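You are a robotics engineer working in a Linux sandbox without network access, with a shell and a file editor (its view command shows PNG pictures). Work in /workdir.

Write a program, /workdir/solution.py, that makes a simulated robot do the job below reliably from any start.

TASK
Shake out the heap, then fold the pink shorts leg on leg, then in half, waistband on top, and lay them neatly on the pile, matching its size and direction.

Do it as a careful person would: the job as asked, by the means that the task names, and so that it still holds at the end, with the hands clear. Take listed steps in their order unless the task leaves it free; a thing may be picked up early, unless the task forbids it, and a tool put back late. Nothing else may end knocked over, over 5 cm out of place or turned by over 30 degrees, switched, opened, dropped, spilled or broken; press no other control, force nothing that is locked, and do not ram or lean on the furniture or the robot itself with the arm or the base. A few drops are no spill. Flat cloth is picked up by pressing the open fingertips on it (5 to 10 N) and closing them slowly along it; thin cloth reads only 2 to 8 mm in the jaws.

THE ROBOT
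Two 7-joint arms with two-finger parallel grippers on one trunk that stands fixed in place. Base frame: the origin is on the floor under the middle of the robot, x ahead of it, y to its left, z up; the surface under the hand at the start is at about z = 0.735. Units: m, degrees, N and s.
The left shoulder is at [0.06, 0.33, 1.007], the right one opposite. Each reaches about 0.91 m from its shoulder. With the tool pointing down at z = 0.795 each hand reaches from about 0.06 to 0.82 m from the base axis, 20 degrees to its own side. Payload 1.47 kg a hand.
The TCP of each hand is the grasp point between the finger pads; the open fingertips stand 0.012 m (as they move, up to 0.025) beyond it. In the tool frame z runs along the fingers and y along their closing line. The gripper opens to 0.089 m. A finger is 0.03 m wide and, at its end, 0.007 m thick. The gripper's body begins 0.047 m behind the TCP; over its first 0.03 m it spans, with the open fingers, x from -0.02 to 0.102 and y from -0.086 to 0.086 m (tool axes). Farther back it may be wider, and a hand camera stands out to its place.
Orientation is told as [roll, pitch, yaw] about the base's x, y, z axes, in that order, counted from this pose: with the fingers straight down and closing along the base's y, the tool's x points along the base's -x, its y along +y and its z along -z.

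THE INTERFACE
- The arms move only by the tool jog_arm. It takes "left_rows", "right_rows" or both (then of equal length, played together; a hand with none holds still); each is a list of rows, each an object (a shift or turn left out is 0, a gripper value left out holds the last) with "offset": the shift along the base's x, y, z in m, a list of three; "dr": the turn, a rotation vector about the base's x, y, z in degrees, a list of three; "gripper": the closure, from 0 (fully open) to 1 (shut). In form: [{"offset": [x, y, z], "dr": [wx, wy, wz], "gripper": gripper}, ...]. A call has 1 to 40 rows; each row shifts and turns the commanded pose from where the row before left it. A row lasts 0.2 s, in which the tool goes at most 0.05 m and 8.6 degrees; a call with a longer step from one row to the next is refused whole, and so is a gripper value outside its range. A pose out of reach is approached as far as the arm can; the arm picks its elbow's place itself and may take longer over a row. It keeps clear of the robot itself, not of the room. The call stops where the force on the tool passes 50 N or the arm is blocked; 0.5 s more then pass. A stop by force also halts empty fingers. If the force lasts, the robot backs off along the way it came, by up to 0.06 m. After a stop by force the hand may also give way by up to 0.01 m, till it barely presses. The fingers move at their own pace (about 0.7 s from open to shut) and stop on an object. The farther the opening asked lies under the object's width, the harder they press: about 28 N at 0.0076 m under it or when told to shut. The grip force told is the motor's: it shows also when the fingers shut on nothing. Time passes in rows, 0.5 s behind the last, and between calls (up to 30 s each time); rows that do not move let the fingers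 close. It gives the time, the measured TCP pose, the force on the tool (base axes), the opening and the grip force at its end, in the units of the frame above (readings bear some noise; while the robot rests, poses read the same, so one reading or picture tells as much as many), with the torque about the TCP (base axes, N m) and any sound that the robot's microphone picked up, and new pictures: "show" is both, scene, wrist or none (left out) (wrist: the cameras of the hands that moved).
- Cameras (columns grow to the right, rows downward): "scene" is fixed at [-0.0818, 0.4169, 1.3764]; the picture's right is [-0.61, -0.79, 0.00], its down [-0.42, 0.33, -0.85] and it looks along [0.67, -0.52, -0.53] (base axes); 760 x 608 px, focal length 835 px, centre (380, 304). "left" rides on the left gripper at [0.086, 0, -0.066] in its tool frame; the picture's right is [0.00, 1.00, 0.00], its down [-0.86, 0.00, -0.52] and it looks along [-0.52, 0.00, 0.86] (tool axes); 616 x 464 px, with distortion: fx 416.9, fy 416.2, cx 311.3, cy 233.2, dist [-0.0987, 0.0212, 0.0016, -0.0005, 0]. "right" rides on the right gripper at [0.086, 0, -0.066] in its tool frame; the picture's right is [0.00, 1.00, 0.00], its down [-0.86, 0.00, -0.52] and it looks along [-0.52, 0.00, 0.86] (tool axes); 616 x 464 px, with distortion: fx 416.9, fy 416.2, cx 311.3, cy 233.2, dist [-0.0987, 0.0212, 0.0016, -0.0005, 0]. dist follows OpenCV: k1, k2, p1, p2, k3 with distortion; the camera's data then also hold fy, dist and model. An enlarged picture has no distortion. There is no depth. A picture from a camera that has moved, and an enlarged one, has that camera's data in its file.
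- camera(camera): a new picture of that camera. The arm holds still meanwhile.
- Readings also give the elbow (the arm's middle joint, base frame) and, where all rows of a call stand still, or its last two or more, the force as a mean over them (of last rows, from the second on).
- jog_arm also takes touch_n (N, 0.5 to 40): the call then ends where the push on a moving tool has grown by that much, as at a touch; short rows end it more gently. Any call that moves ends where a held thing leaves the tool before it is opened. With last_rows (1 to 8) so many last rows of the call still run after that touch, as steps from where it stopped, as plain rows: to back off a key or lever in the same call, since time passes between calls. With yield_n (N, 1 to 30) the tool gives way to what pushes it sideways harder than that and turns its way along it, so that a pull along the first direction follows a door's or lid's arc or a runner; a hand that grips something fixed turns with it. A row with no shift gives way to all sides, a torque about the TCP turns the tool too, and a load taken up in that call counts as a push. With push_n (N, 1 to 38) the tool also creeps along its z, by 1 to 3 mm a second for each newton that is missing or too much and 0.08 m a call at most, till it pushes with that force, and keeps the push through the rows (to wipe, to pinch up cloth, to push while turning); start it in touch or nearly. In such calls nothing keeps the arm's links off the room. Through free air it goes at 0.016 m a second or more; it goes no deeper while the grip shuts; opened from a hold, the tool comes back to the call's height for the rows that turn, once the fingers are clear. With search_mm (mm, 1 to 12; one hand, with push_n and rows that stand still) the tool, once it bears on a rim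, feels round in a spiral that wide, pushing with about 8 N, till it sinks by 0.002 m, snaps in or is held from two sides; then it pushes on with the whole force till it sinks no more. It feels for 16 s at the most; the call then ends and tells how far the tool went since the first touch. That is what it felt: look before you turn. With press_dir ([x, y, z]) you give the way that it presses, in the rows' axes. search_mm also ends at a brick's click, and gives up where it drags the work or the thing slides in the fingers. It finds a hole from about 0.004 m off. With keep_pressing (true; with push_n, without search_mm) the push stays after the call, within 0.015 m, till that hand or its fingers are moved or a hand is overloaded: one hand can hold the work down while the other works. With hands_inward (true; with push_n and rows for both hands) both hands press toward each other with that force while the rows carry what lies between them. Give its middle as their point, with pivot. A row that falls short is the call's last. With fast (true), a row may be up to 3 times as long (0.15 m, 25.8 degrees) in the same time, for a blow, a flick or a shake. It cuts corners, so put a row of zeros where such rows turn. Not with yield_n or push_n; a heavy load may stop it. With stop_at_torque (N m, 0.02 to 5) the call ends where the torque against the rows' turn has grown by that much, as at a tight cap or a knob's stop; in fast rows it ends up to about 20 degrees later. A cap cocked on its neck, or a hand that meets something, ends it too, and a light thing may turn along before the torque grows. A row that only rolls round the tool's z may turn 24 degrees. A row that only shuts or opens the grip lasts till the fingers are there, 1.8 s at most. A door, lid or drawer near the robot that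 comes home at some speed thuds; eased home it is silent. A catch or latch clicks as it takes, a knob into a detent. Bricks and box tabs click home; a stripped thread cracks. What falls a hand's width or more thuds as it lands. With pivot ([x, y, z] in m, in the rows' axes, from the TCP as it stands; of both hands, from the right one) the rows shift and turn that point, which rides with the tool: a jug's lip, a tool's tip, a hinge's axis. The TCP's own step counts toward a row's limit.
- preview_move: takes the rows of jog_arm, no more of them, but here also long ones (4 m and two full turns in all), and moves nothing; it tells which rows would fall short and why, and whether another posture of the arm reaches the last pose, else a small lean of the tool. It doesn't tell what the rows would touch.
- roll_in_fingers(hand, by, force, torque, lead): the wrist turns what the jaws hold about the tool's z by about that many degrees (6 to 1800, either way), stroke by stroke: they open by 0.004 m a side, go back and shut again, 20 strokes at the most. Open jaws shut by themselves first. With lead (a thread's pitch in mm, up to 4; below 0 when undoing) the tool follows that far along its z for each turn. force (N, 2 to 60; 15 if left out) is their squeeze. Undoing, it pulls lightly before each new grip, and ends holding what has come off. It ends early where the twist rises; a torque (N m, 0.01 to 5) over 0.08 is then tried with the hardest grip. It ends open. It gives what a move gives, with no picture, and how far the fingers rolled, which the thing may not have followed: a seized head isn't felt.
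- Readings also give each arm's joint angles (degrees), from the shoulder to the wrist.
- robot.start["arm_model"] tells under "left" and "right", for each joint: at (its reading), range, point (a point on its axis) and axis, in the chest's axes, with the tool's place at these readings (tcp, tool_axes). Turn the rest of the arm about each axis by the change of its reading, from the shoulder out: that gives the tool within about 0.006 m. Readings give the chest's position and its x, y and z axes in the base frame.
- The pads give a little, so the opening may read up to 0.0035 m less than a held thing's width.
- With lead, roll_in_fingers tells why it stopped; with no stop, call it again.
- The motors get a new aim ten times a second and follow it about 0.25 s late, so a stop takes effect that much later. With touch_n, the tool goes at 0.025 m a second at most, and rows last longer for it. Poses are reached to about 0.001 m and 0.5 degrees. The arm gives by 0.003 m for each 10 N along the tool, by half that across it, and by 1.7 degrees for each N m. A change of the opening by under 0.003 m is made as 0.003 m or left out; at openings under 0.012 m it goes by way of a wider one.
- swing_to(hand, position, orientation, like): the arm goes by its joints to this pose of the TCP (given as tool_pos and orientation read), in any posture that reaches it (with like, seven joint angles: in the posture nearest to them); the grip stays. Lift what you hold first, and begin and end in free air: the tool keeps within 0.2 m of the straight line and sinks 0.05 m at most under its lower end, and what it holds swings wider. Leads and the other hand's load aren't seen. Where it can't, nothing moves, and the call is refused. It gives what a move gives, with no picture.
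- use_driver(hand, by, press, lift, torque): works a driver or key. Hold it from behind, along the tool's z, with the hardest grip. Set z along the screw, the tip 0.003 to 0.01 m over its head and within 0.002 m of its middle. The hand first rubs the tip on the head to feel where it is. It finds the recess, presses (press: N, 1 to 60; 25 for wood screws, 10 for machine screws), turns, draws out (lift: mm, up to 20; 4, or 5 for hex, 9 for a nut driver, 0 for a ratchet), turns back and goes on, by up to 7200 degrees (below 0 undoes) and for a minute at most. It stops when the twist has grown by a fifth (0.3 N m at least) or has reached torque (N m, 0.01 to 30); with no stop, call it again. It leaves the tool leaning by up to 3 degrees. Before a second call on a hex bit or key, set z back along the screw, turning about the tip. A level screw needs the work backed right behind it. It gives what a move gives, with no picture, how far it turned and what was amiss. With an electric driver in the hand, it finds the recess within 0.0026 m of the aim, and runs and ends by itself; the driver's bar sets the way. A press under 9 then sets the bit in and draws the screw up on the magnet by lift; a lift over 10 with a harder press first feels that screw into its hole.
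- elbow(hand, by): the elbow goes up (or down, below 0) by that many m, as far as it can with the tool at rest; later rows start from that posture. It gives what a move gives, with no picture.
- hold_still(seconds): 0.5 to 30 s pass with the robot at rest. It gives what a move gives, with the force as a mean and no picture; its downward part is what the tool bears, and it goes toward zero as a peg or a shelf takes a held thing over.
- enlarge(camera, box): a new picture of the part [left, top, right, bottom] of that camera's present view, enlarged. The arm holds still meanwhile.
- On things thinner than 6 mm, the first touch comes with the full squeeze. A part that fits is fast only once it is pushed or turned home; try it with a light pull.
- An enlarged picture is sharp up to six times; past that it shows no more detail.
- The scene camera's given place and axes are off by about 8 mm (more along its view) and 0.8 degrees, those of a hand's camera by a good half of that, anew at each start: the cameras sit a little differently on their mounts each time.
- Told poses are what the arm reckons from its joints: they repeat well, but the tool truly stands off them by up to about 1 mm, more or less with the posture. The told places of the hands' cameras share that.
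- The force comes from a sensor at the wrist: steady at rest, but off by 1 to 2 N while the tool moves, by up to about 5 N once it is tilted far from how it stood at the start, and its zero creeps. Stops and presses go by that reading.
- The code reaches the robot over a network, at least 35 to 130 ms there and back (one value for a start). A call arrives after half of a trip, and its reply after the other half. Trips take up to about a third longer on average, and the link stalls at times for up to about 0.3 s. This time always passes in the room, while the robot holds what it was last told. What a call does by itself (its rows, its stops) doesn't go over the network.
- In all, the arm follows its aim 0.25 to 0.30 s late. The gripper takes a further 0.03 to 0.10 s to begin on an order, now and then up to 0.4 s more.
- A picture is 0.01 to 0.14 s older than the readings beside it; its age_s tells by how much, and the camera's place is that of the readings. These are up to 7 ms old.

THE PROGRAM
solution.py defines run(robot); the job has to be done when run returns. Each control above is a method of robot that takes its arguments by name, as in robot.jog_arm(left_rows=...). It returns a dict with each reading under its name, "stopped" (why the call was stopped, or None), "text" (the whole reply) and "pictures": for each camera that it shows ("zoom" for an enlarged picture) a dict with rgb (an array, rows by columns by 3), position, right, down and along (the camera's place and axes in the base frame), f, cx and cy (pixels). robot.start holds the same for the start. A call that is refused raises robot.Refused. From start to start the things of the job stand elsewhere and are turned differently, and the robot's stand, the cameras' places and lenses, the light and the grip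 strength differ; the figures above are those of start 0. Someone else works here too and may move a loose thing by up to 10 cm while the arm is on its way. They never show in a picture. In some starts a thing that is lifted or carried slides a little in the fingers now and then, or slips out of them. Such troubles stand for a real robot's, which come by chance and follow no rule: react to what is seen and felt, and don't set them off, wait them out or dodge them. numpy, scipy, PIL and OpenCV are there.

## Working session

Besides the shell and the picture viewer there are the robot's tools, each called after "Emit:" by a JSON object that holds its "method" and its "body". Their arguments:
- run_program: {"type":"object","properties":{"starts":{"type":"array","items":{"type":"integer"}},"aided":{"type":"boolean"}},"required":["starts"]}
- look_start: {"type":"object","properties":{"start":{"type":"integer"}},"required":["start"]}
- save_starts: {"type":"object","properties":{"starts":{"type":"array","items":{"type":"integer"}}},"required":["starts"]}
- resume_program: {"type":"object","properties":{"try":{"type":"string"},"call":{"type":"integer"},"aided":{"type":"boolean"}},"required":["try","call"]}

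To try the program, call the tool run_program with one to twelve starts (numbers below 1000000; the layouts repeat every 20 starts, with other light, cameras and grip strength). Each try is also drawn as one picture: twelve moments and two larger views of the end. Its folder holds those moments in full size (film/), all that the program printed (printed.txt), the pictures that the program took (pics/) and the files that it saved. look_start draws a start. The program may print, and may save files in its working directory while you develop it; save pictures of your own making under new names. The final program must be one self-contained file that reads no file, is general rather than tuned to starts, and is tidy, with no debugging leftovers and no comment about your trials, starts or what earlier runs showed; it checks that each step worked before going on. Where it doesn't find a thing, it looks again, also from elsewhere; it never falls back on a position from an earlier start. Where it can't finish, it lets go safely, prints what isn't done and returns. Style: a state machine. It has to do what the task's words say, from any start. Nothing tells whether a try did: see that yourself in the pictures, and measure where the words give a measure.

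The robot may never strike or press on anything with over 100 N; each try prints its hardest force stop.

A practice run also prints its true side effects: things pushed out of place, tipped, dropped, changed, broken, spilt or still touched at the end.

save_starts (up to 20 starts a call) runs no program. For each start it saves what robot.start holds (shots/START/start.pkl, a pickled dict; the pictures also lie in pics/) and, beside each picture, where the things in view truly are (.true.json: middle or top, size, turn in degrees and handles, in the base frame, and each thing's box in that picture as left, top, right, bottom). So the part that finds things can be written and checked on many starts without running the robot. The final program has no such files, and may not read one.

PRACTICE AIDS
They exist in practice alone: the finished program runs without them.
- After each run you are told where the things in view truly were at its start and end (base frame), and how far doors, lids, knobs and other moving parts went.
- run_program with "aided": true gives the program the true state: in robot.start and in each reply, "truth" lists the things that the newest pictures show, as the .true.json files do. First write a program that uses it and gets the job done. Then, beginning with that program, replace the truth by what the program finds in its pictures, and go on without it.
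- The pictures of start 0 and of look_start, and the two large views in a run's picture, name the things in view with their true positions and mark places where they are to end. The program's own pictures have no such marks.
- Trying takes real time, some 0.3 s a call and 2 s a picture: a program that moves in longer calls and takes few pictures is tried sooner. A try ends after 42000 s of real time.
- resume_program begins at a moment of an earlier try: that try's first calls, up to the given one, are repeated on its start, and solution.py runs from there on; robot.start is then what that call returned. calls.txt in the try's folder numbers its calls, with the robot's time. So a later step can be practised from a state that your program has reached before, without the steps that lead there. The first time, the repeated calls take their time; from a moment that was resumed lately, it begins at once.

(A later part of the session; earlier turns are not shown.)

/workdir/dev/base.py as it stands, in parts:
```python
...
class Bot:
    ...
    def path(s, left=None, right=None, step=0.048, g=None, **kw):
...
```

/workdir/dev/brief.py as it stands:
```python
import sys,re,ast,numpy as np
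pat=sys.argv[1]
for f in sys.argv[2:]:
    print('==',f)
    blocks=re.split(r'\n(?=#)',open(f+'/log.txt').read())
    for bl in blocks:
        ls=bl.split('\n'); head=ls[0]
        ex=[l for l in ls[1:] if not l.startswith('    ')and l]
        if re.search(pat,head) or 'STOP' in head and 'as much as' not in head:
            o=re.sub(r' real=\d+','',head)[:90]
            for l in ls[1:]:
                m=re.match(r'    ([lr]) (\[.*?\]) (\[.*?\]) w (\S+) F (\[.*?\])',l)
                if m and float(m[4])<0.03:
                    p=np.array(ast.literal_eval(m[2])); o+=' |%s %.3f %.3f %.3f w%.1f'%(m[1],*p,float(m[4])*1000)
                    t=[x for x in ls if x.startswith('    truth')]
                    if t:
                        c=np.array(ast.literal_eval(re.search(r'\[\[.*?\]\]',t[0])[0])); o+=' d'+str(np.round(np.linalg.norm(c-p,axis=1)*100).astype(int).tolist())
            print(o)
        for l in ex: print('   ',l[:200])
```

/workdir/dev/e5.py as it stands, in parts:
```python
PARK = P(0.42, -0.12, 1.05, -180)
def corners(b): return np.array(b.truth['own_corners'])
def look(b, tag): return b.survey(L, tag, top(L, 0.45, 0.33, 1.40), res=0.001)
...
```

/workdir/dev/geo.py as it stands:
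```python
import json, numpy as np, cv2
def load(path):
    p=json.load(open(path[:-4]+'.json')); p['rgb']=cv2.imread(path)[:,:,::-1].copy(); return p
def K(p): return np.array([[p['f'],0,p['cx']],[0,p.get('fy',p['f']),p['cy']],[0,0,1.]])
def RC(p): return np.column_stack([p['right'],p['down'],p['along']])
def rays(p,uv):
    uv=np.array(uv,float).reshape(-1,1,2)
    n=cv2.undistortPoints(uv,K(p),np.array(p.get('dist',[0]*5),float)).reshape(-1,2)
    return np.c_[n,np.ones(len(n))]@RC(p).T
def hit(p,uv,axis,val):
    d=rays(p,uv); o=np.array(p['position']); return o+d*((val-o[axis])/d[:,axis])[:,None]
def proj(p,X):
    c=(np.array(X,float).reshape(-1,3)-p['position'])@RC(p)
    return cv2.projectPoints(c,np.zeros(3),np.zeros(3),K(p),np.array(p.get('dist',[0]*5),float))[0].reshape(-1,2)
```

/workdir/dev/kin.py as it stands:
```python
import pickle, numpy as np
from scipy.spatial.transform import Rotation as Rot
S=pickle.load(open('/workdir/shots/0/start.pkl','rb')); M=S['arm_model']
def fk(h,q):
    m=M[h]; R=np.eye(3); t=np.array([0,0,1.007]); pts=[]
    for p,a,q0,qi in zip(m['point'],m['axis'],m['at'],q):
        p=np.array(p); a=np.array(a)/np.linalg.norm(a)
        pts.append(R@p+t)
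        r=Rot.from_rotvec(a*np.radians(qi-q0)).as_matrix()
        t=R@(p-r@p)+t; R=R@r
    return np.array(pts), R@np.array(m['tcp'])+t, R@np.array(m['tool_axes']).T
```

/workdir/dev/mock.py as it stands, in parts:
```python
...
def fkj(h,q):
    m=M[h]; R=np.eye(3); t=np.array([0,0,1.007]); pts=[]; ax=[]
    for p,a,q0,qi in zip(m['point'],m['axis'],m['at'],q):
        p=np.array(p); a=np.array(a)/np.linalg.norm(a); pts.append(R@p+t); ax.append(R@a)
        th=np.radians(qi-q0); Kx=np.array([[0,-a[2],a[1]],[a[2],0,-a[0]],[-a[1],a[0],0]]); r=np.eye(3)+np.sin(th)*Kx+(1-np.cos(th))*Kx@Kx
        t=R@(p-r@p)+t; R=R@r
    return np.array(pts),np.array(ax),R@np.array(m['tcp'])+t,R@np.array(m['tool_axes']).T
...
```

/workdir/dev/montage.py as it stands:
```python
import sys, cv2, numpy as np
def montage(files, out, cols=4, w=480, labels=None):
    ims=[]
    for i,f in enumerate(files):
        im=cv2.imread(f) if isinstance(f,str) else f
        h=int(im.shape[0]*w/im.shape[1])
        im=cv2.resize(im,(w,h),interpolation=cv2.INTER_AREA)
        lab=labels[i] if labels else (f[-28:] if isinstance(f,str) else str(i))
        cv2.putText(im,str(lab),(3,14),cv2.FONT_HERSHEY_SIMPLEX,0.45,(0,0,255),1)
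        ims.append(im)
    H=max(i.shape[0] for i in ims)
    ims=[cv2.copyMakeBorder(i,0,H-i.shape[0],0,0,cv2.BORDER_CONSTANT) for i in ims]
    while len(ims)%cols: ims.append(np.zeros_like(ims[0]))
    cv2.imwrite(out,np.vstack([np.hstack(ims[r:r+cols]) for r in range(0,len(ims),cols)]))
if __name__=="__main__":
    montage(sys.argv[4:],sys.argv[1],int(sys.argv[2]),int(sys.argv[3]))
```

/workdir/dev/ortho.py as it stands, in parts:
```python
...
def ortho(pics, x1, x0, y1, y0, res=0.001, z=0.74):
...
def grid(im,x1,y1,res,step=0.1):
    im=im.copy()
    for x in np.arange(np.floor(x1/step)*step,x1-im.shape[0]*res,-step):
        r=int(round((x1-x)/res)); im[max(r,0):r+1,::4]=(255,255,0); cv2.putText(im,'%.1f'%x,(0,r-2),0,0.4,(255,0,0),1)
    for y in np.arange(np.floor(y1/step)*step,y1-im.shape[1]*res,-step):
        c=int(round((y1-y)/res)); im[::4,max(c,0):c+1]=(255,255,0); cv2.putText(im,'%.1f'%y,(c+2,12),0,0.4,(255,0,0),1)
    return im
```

View /workdir/runs/007_start7/film.png

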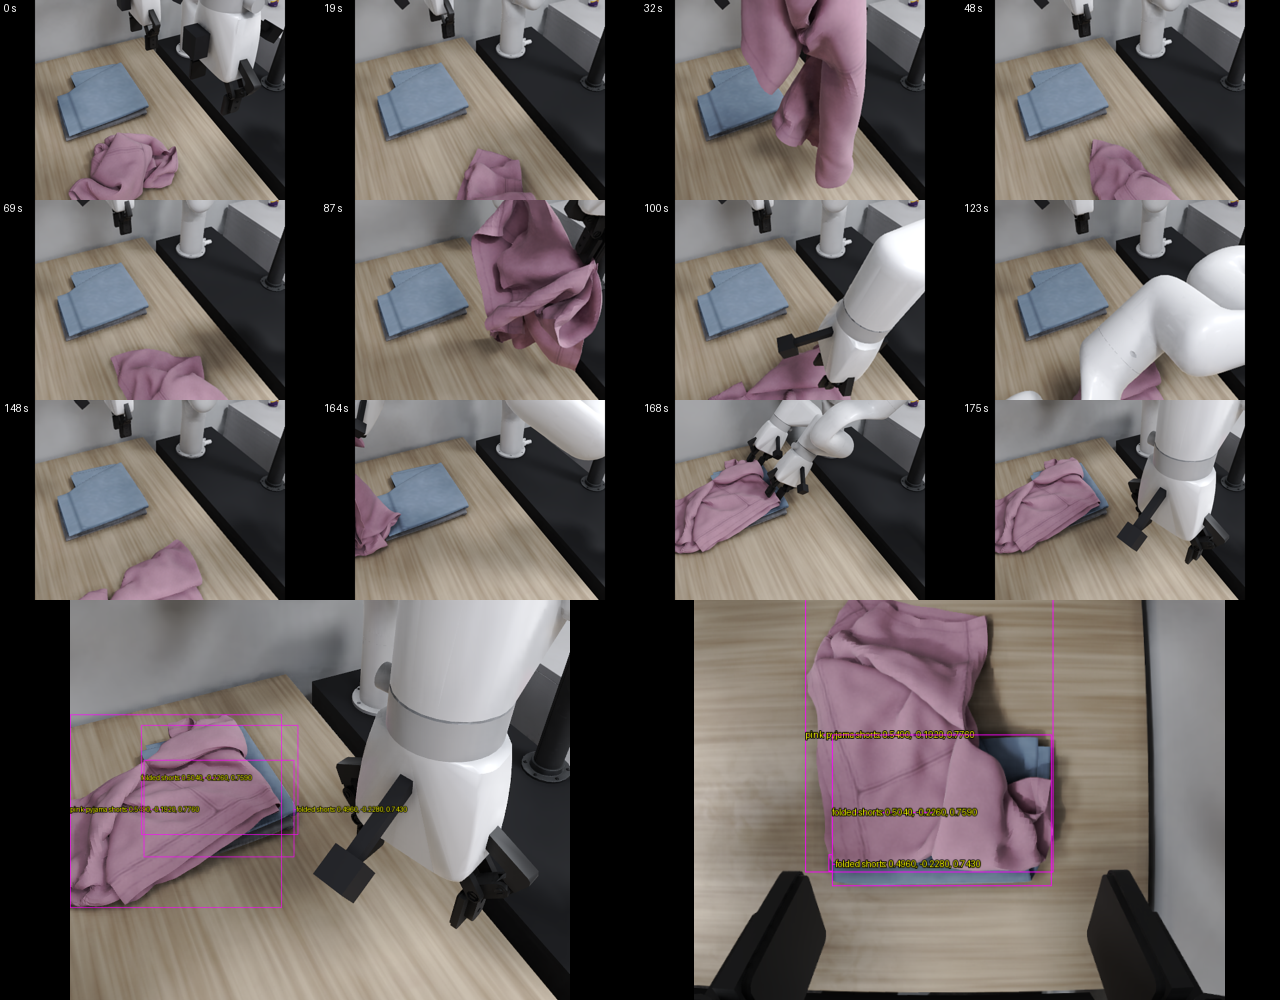

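```bash
cd /workdir; grep -A2 '^#39' runs/007_start7/log.txt | cut -c1-250; grep -A2 '^#38' runs/007_start7/log.txt | cut -c1-250; diff <(cut -c1-40 runs/006_start7/calls.txt | head -56) <(cut -c1-40 runs/007_start7/calls.txt | head -56) | head; cd runs/007_start7/my; python3 /workdir/dev/montage.py /tmp/a.jpg 4 400 006_spread_left.png 011*.png 012*left.png 013*left.png 014*left.png 015*left.png 016*left.png 028*left.png 033*.png 034*.png 035*left.png 035*right.png
```

```text
#39 off t=171.0 real=1657 STOP stopped in row 2 (right hand): the force on the tool passed its limit at 50 N (the readings are from after the
    l [0.3897, -0.1211, 0.8024] [270, 40, 0] w 0.0355 F [-1.0, -0.7, 0.2] q [123, 51, -61, 124, 16, 15, 153] e [-0.04, 0.1, 1.17]
    r [0.3864, -0.3166, 0.7901] [-91, 38, 1] w 0.0372 F [-2.4, 0.9, 5.2] q [37, 10, -35, 180, -5, -48, -79] e [0.16, -0.3, 1.29]
#38 grip t=168.2 real=1538 
    l [0.3952, -0.1205, 0.8018] [270, 40, 0] w 0.0355 F [-0.1, -0.3, 0.4] q [115, 42, -56, 124, -15, 15, 175] e [0.01, 0.11, 1.21]
    r [0.395, -0.3182, 0.8033] [-90, 40, 0] w 0.036 F [-0.5, -0.6, 2.2] q [1, 6, 3, 180, 4, -47, -89] e [0.15, -0.32, 1.29]
18,49c18,49
< 18 31.3 s jog_arm
< 19 35.0 s jog_arm
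< 20 37.0 s jog_arm
< 21 37.1 s enlarge
< 22 37.2 s enlarge
< 23 40.0 s jog_arm
< 24 42.3 s jog_arm
< 25 44.1 s jog_arm
< 26 46.5 s jog_arm
```

View /tmp/a.jpg

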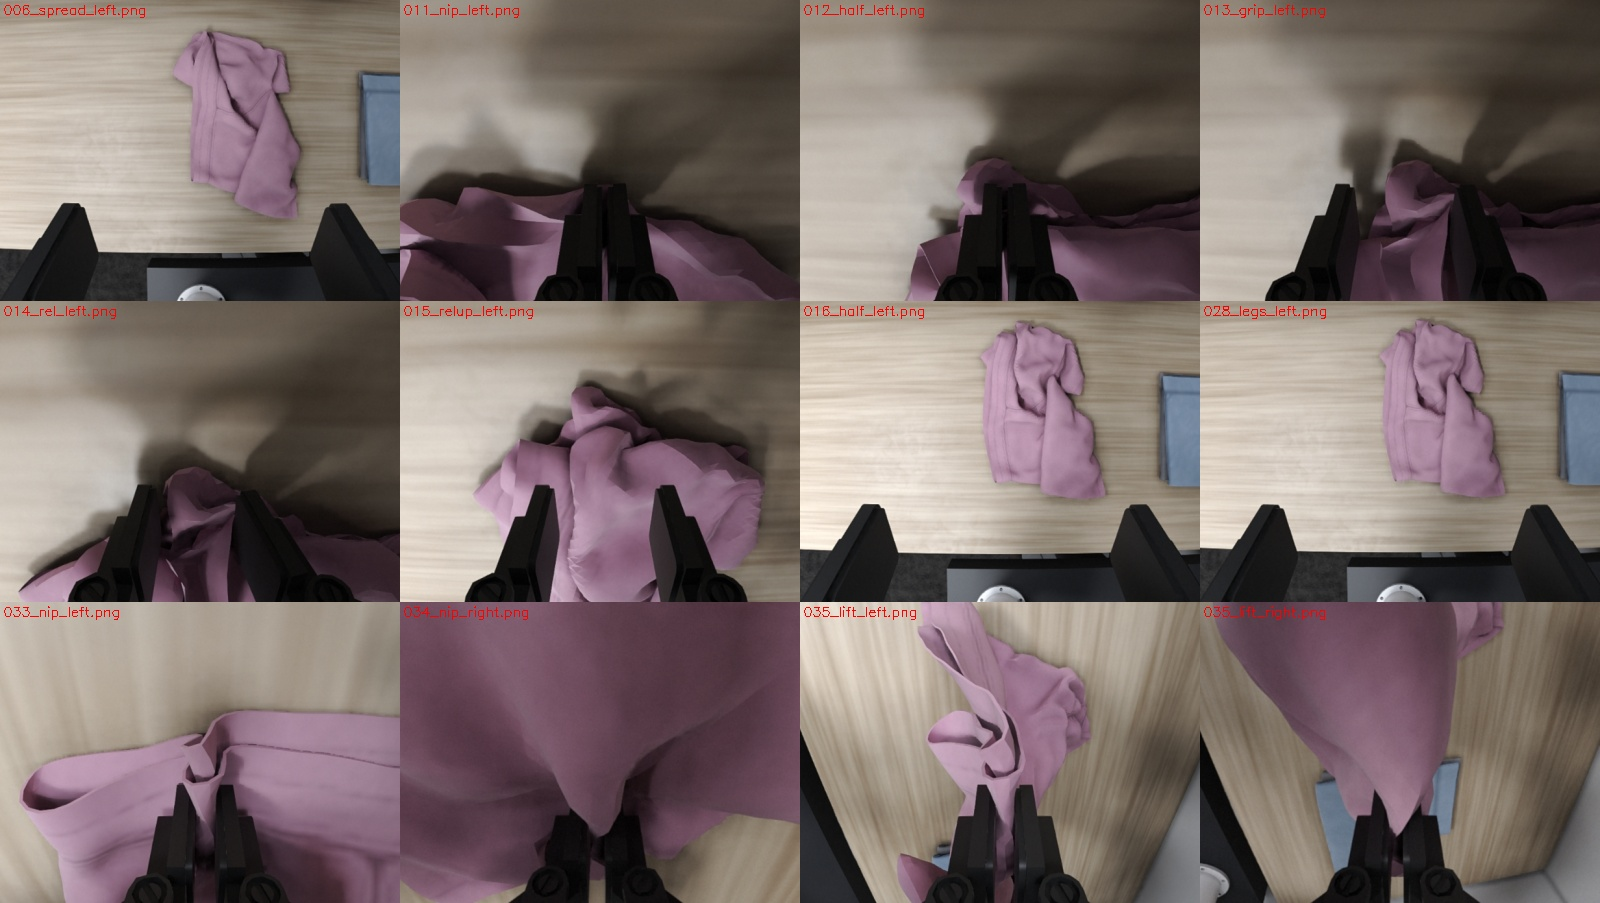

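```bash
cd /workdir
python3 - <<'EOF'
import sys,glob,json; sys.path.insert(0,'/workdir/dev')
from ortho import *
ims=[]
for st in [1,2,3,7,10,11,12]:
    p=load(sorted(glob.glob(f'/workdir/runs/005_start{st}/my/*flat_left.png'))[-1])
    res=0.002
    b=grid(ortho([p],0.9,0.18,0.8,-0.02,res=res),0.9,0.8,res)
    t=p.get('truth')
    if t:
        for c,n in zip(t['own_corners']+[t['neck']],['hA','hB','wB','wA','n']):
            u=(int((0.8-c[1])/res),int((0.9-c[0])/res)); cv2.circle(b,u,3,(0,0,255),-1); cv2.putText(b,n,(u[0]+3,u[1]),0,0.5,(0,0,160),1)
    ims.append(b)
ims.append(ims[0]*0)
cv2.imwrite('/tmp/a.jpg',np.vstack([np.hstack(ims[:4]),np.hstack(ims[4:])])[:,:,::-1])
EOF
python3 dev/brief.py 'taut' runs/005_start{1,2,3,7,10,11,12}
```

```text
== runs/005_start1
#6 lift t=15.1 STOP stopped in row 3 (left hand): the held thing left the tool; the comman |l 0.541 0.196 0.901 w0.0 d[22, 22, 21, 22]
#28 taut t=65.9 STOP stopped in row 6 (left hand): the force on the tool changed by as muc |l 0.453 0.656 1.196 w4.0 d[39, 59, 35, 7] |r 0.443 0.060 1.192 w4.0 d[60, 3, 43, 53]
== runs/005_start2
#28 taut t=60.9 STOP stopped in row 10 (left hand): the force on the tool changed by as mu |l 0.452 0.686 1.200 w2.7 d[59, 1, 46, 61] |r 0.448 0.054 1.195 w3.2 d[47, 63, 31, 10]
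== runs/005_start3
#28 taut t=58.1 STOP stopped in row 5 (left hand): the force on the tool changed by as muc |l 0.455 0.654 1.195 w4.8 d[9, 57, 59, 35] |r 0.443 0.061 1.193 w3.6 d[55, 45, 3, 36]
== runs/005_start7
#28 taut t=57.5 STOP stopped in row 6 (left hand): the force on the tool changed by as muc |l 0.453 0.658 1.199 w4.3 d[56, 2, 44, 58] |r 0.444 0.058 1.192 w4.1 d[12, 60, 52, 41]
== runs/005_start10
#28 taut t=69.2 STOP stopped in row 7 (left hand): the force on the tool changed by as muc |l 0.453 0.664 1.199 w2.9 d[1, 56, 55, 46] |r 0.443 0.056 1.196 w3.5 d[61, 50, 11, 26]
== runs/005_start11
#28 taut t=61.5 STOP stopped in row 10 (left hand): the force on the tool changed by as mu |l 0.451 0.688 1.199 w3.5 d[60, 1, 46, 63] |r 0.449 0.052 1.194 w5.1 d[47, 63, 34, 3]
== runs/005_start12
#28 taut t=60.1 STOP stopped in row 10 (left hand): the force on the tool changed by as mu |l 0.451 0.684 1.199 w4.4 d[63, 9, 34, 55] |r 0.447 0.053 1.196 w2.4 d[5, 57, 65, 44]
```

View /tmp/a.jpg

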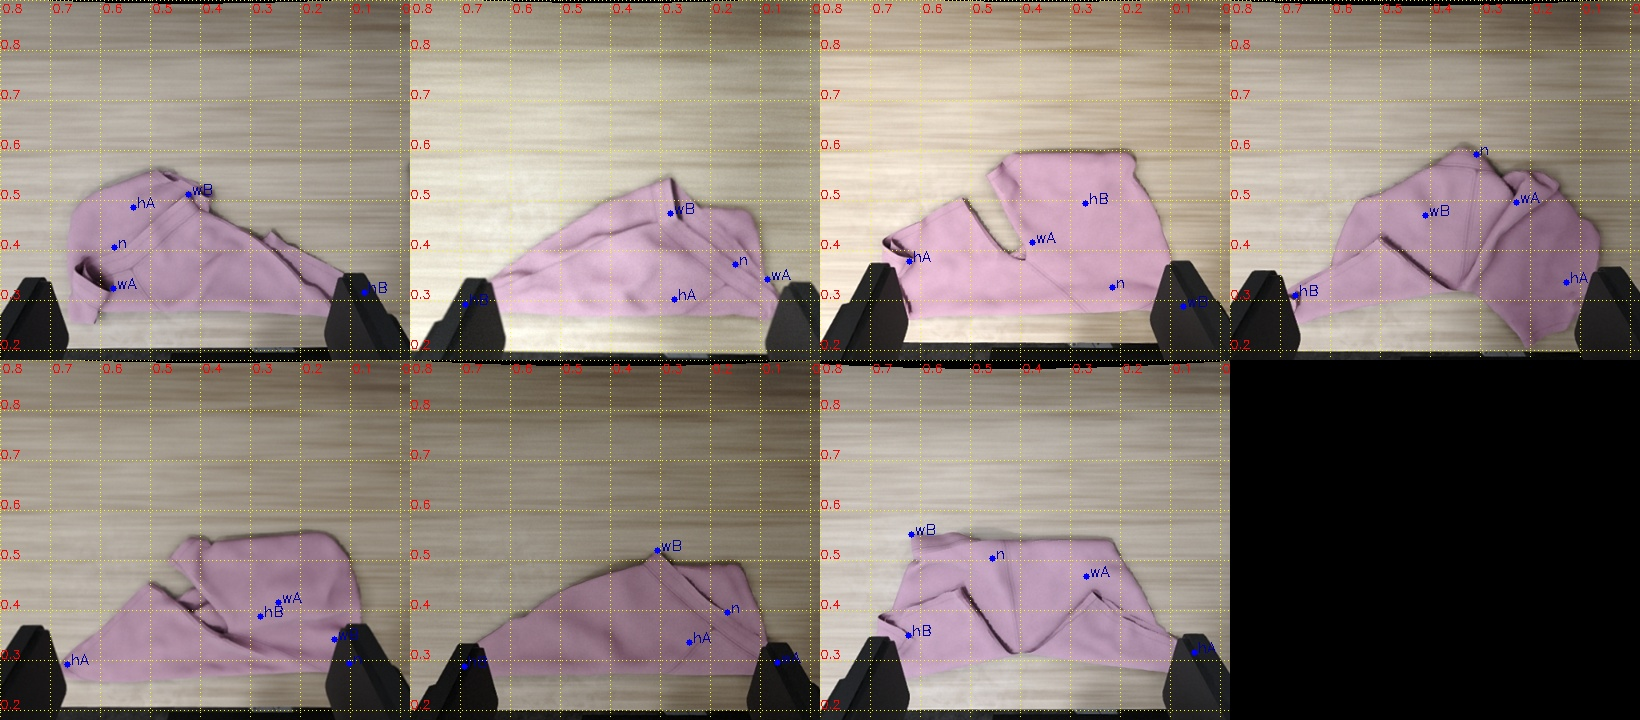

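```bash
cd /workdir; python3 - <<'EOF'
import sys; sys.path.insert(0,'dev')
from kin import M
import numpy as np
for h in M:
    print(h,M[h]['range']); print(np.round(M[h]['point'],3).tolist(), M[h]['tcp'])
from mock import fkj
import re,ast,glob
R0=np.diag([-1.,1,-1])
for h,q in (('right',[1,6,3,180,4,-47,-89]),('left',[115,42,-56,124,-15,15,175]),('left',[80,27,-114,120,25,73,-44])):
    pts,ax,t,R=fkj(h,q); print(pts.round(3).tolist(),t.round(3),((pts[5]-t)@R).round(3),np.linalg.norm(pts[5]-pts[1]).round(3))
EOF
grep -h -A2 'out of reach' runs/006_start*/log.txt runs/005_start*/log.txt | grep '!' | cut -c1-220 | sed 's/[0-9.]\+/N/g' | sort | uniq -c
```

```text
left [[-175.0, 175.0], [-116.0, 118.0], [-175.0, 175.0], [-3.0, 181.0], [-175.0, 175.0], [-95.0, 178.0], [-175.0, 175.0]]
[[0.06, 0.33, 0.0], [0.06, 0.33, 0.0], [0.017, 0.475, 0.251], [0.067, 0.467, 0.264], [0.4, 0.36, 0.242], [0.4, 0.36, 0.242], [0.47, 0.329, 0.145]] [0.4699, 0.3295, -0.005]
right [[-175.0, 175.0], [-116.0, 118.0], [-175.0, 175.0], [-3.0, 181.0], [-175.0, 175.0], [-95.0, 178.0], [-175.0, 175.0]]
[[0.06, -0.33, 0.0], [0.06, -0.33, 0.0], [0.029, -0.376, 0.288], [0.074, -0.35, 0.297], [0.378, -0.174, 0.3], [0.378, -0.174, 0.3], [0.443, -0.134, 0.202]] [0.443, -0.1342, 0.0527]
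[[0.06, -0.33, 1.007], [0.06, -0.33, 1.007], [0.091, -0.329, 1.298], [0.143, -0.326, 1.293], [0.184, -0.321, 0.944], [0.184, -0.321, 0.944], [0.305, -0.321, 0.921]] [ 0.403 -0.321  0.808] [-0.001 -0.076 -0.247] 0.139
[[0.06, 0.33, 1.007], [0.06, 0.33, 1.007], [-0.023, 0.152, 1.225], [0.007, 0.114, 1.205], [0.232, -0.047, 0.988], [0.232, -0.047, 0.988], [0.298, -0.123, 0.918]] [ 0.395 -0.124  0.803] [ 0.076 -0.007 -0.247] 0.414
[[0.06, 0.33, 1.007], [0.06, 0.33, 1.007], [0.083, 0.199, 1.268], [0.127, 0.226, 1.278], [0.399, 0.446, 1.247], [0.399, 0.446, 1.247], [0.454, 0.5, 1.15]] [0.453 0.502 1.001] [-0.055  0.053 -0.247] 0.431
     23     ! left hand out of reach, approached as far as the arm can: row N (row N: the arm is stretched; short by N m and N degrees)
      2     ! right hand out of reach, approached as far as the arm can: row N (row N: the arm is stretched; short by N m and N degrees)
```

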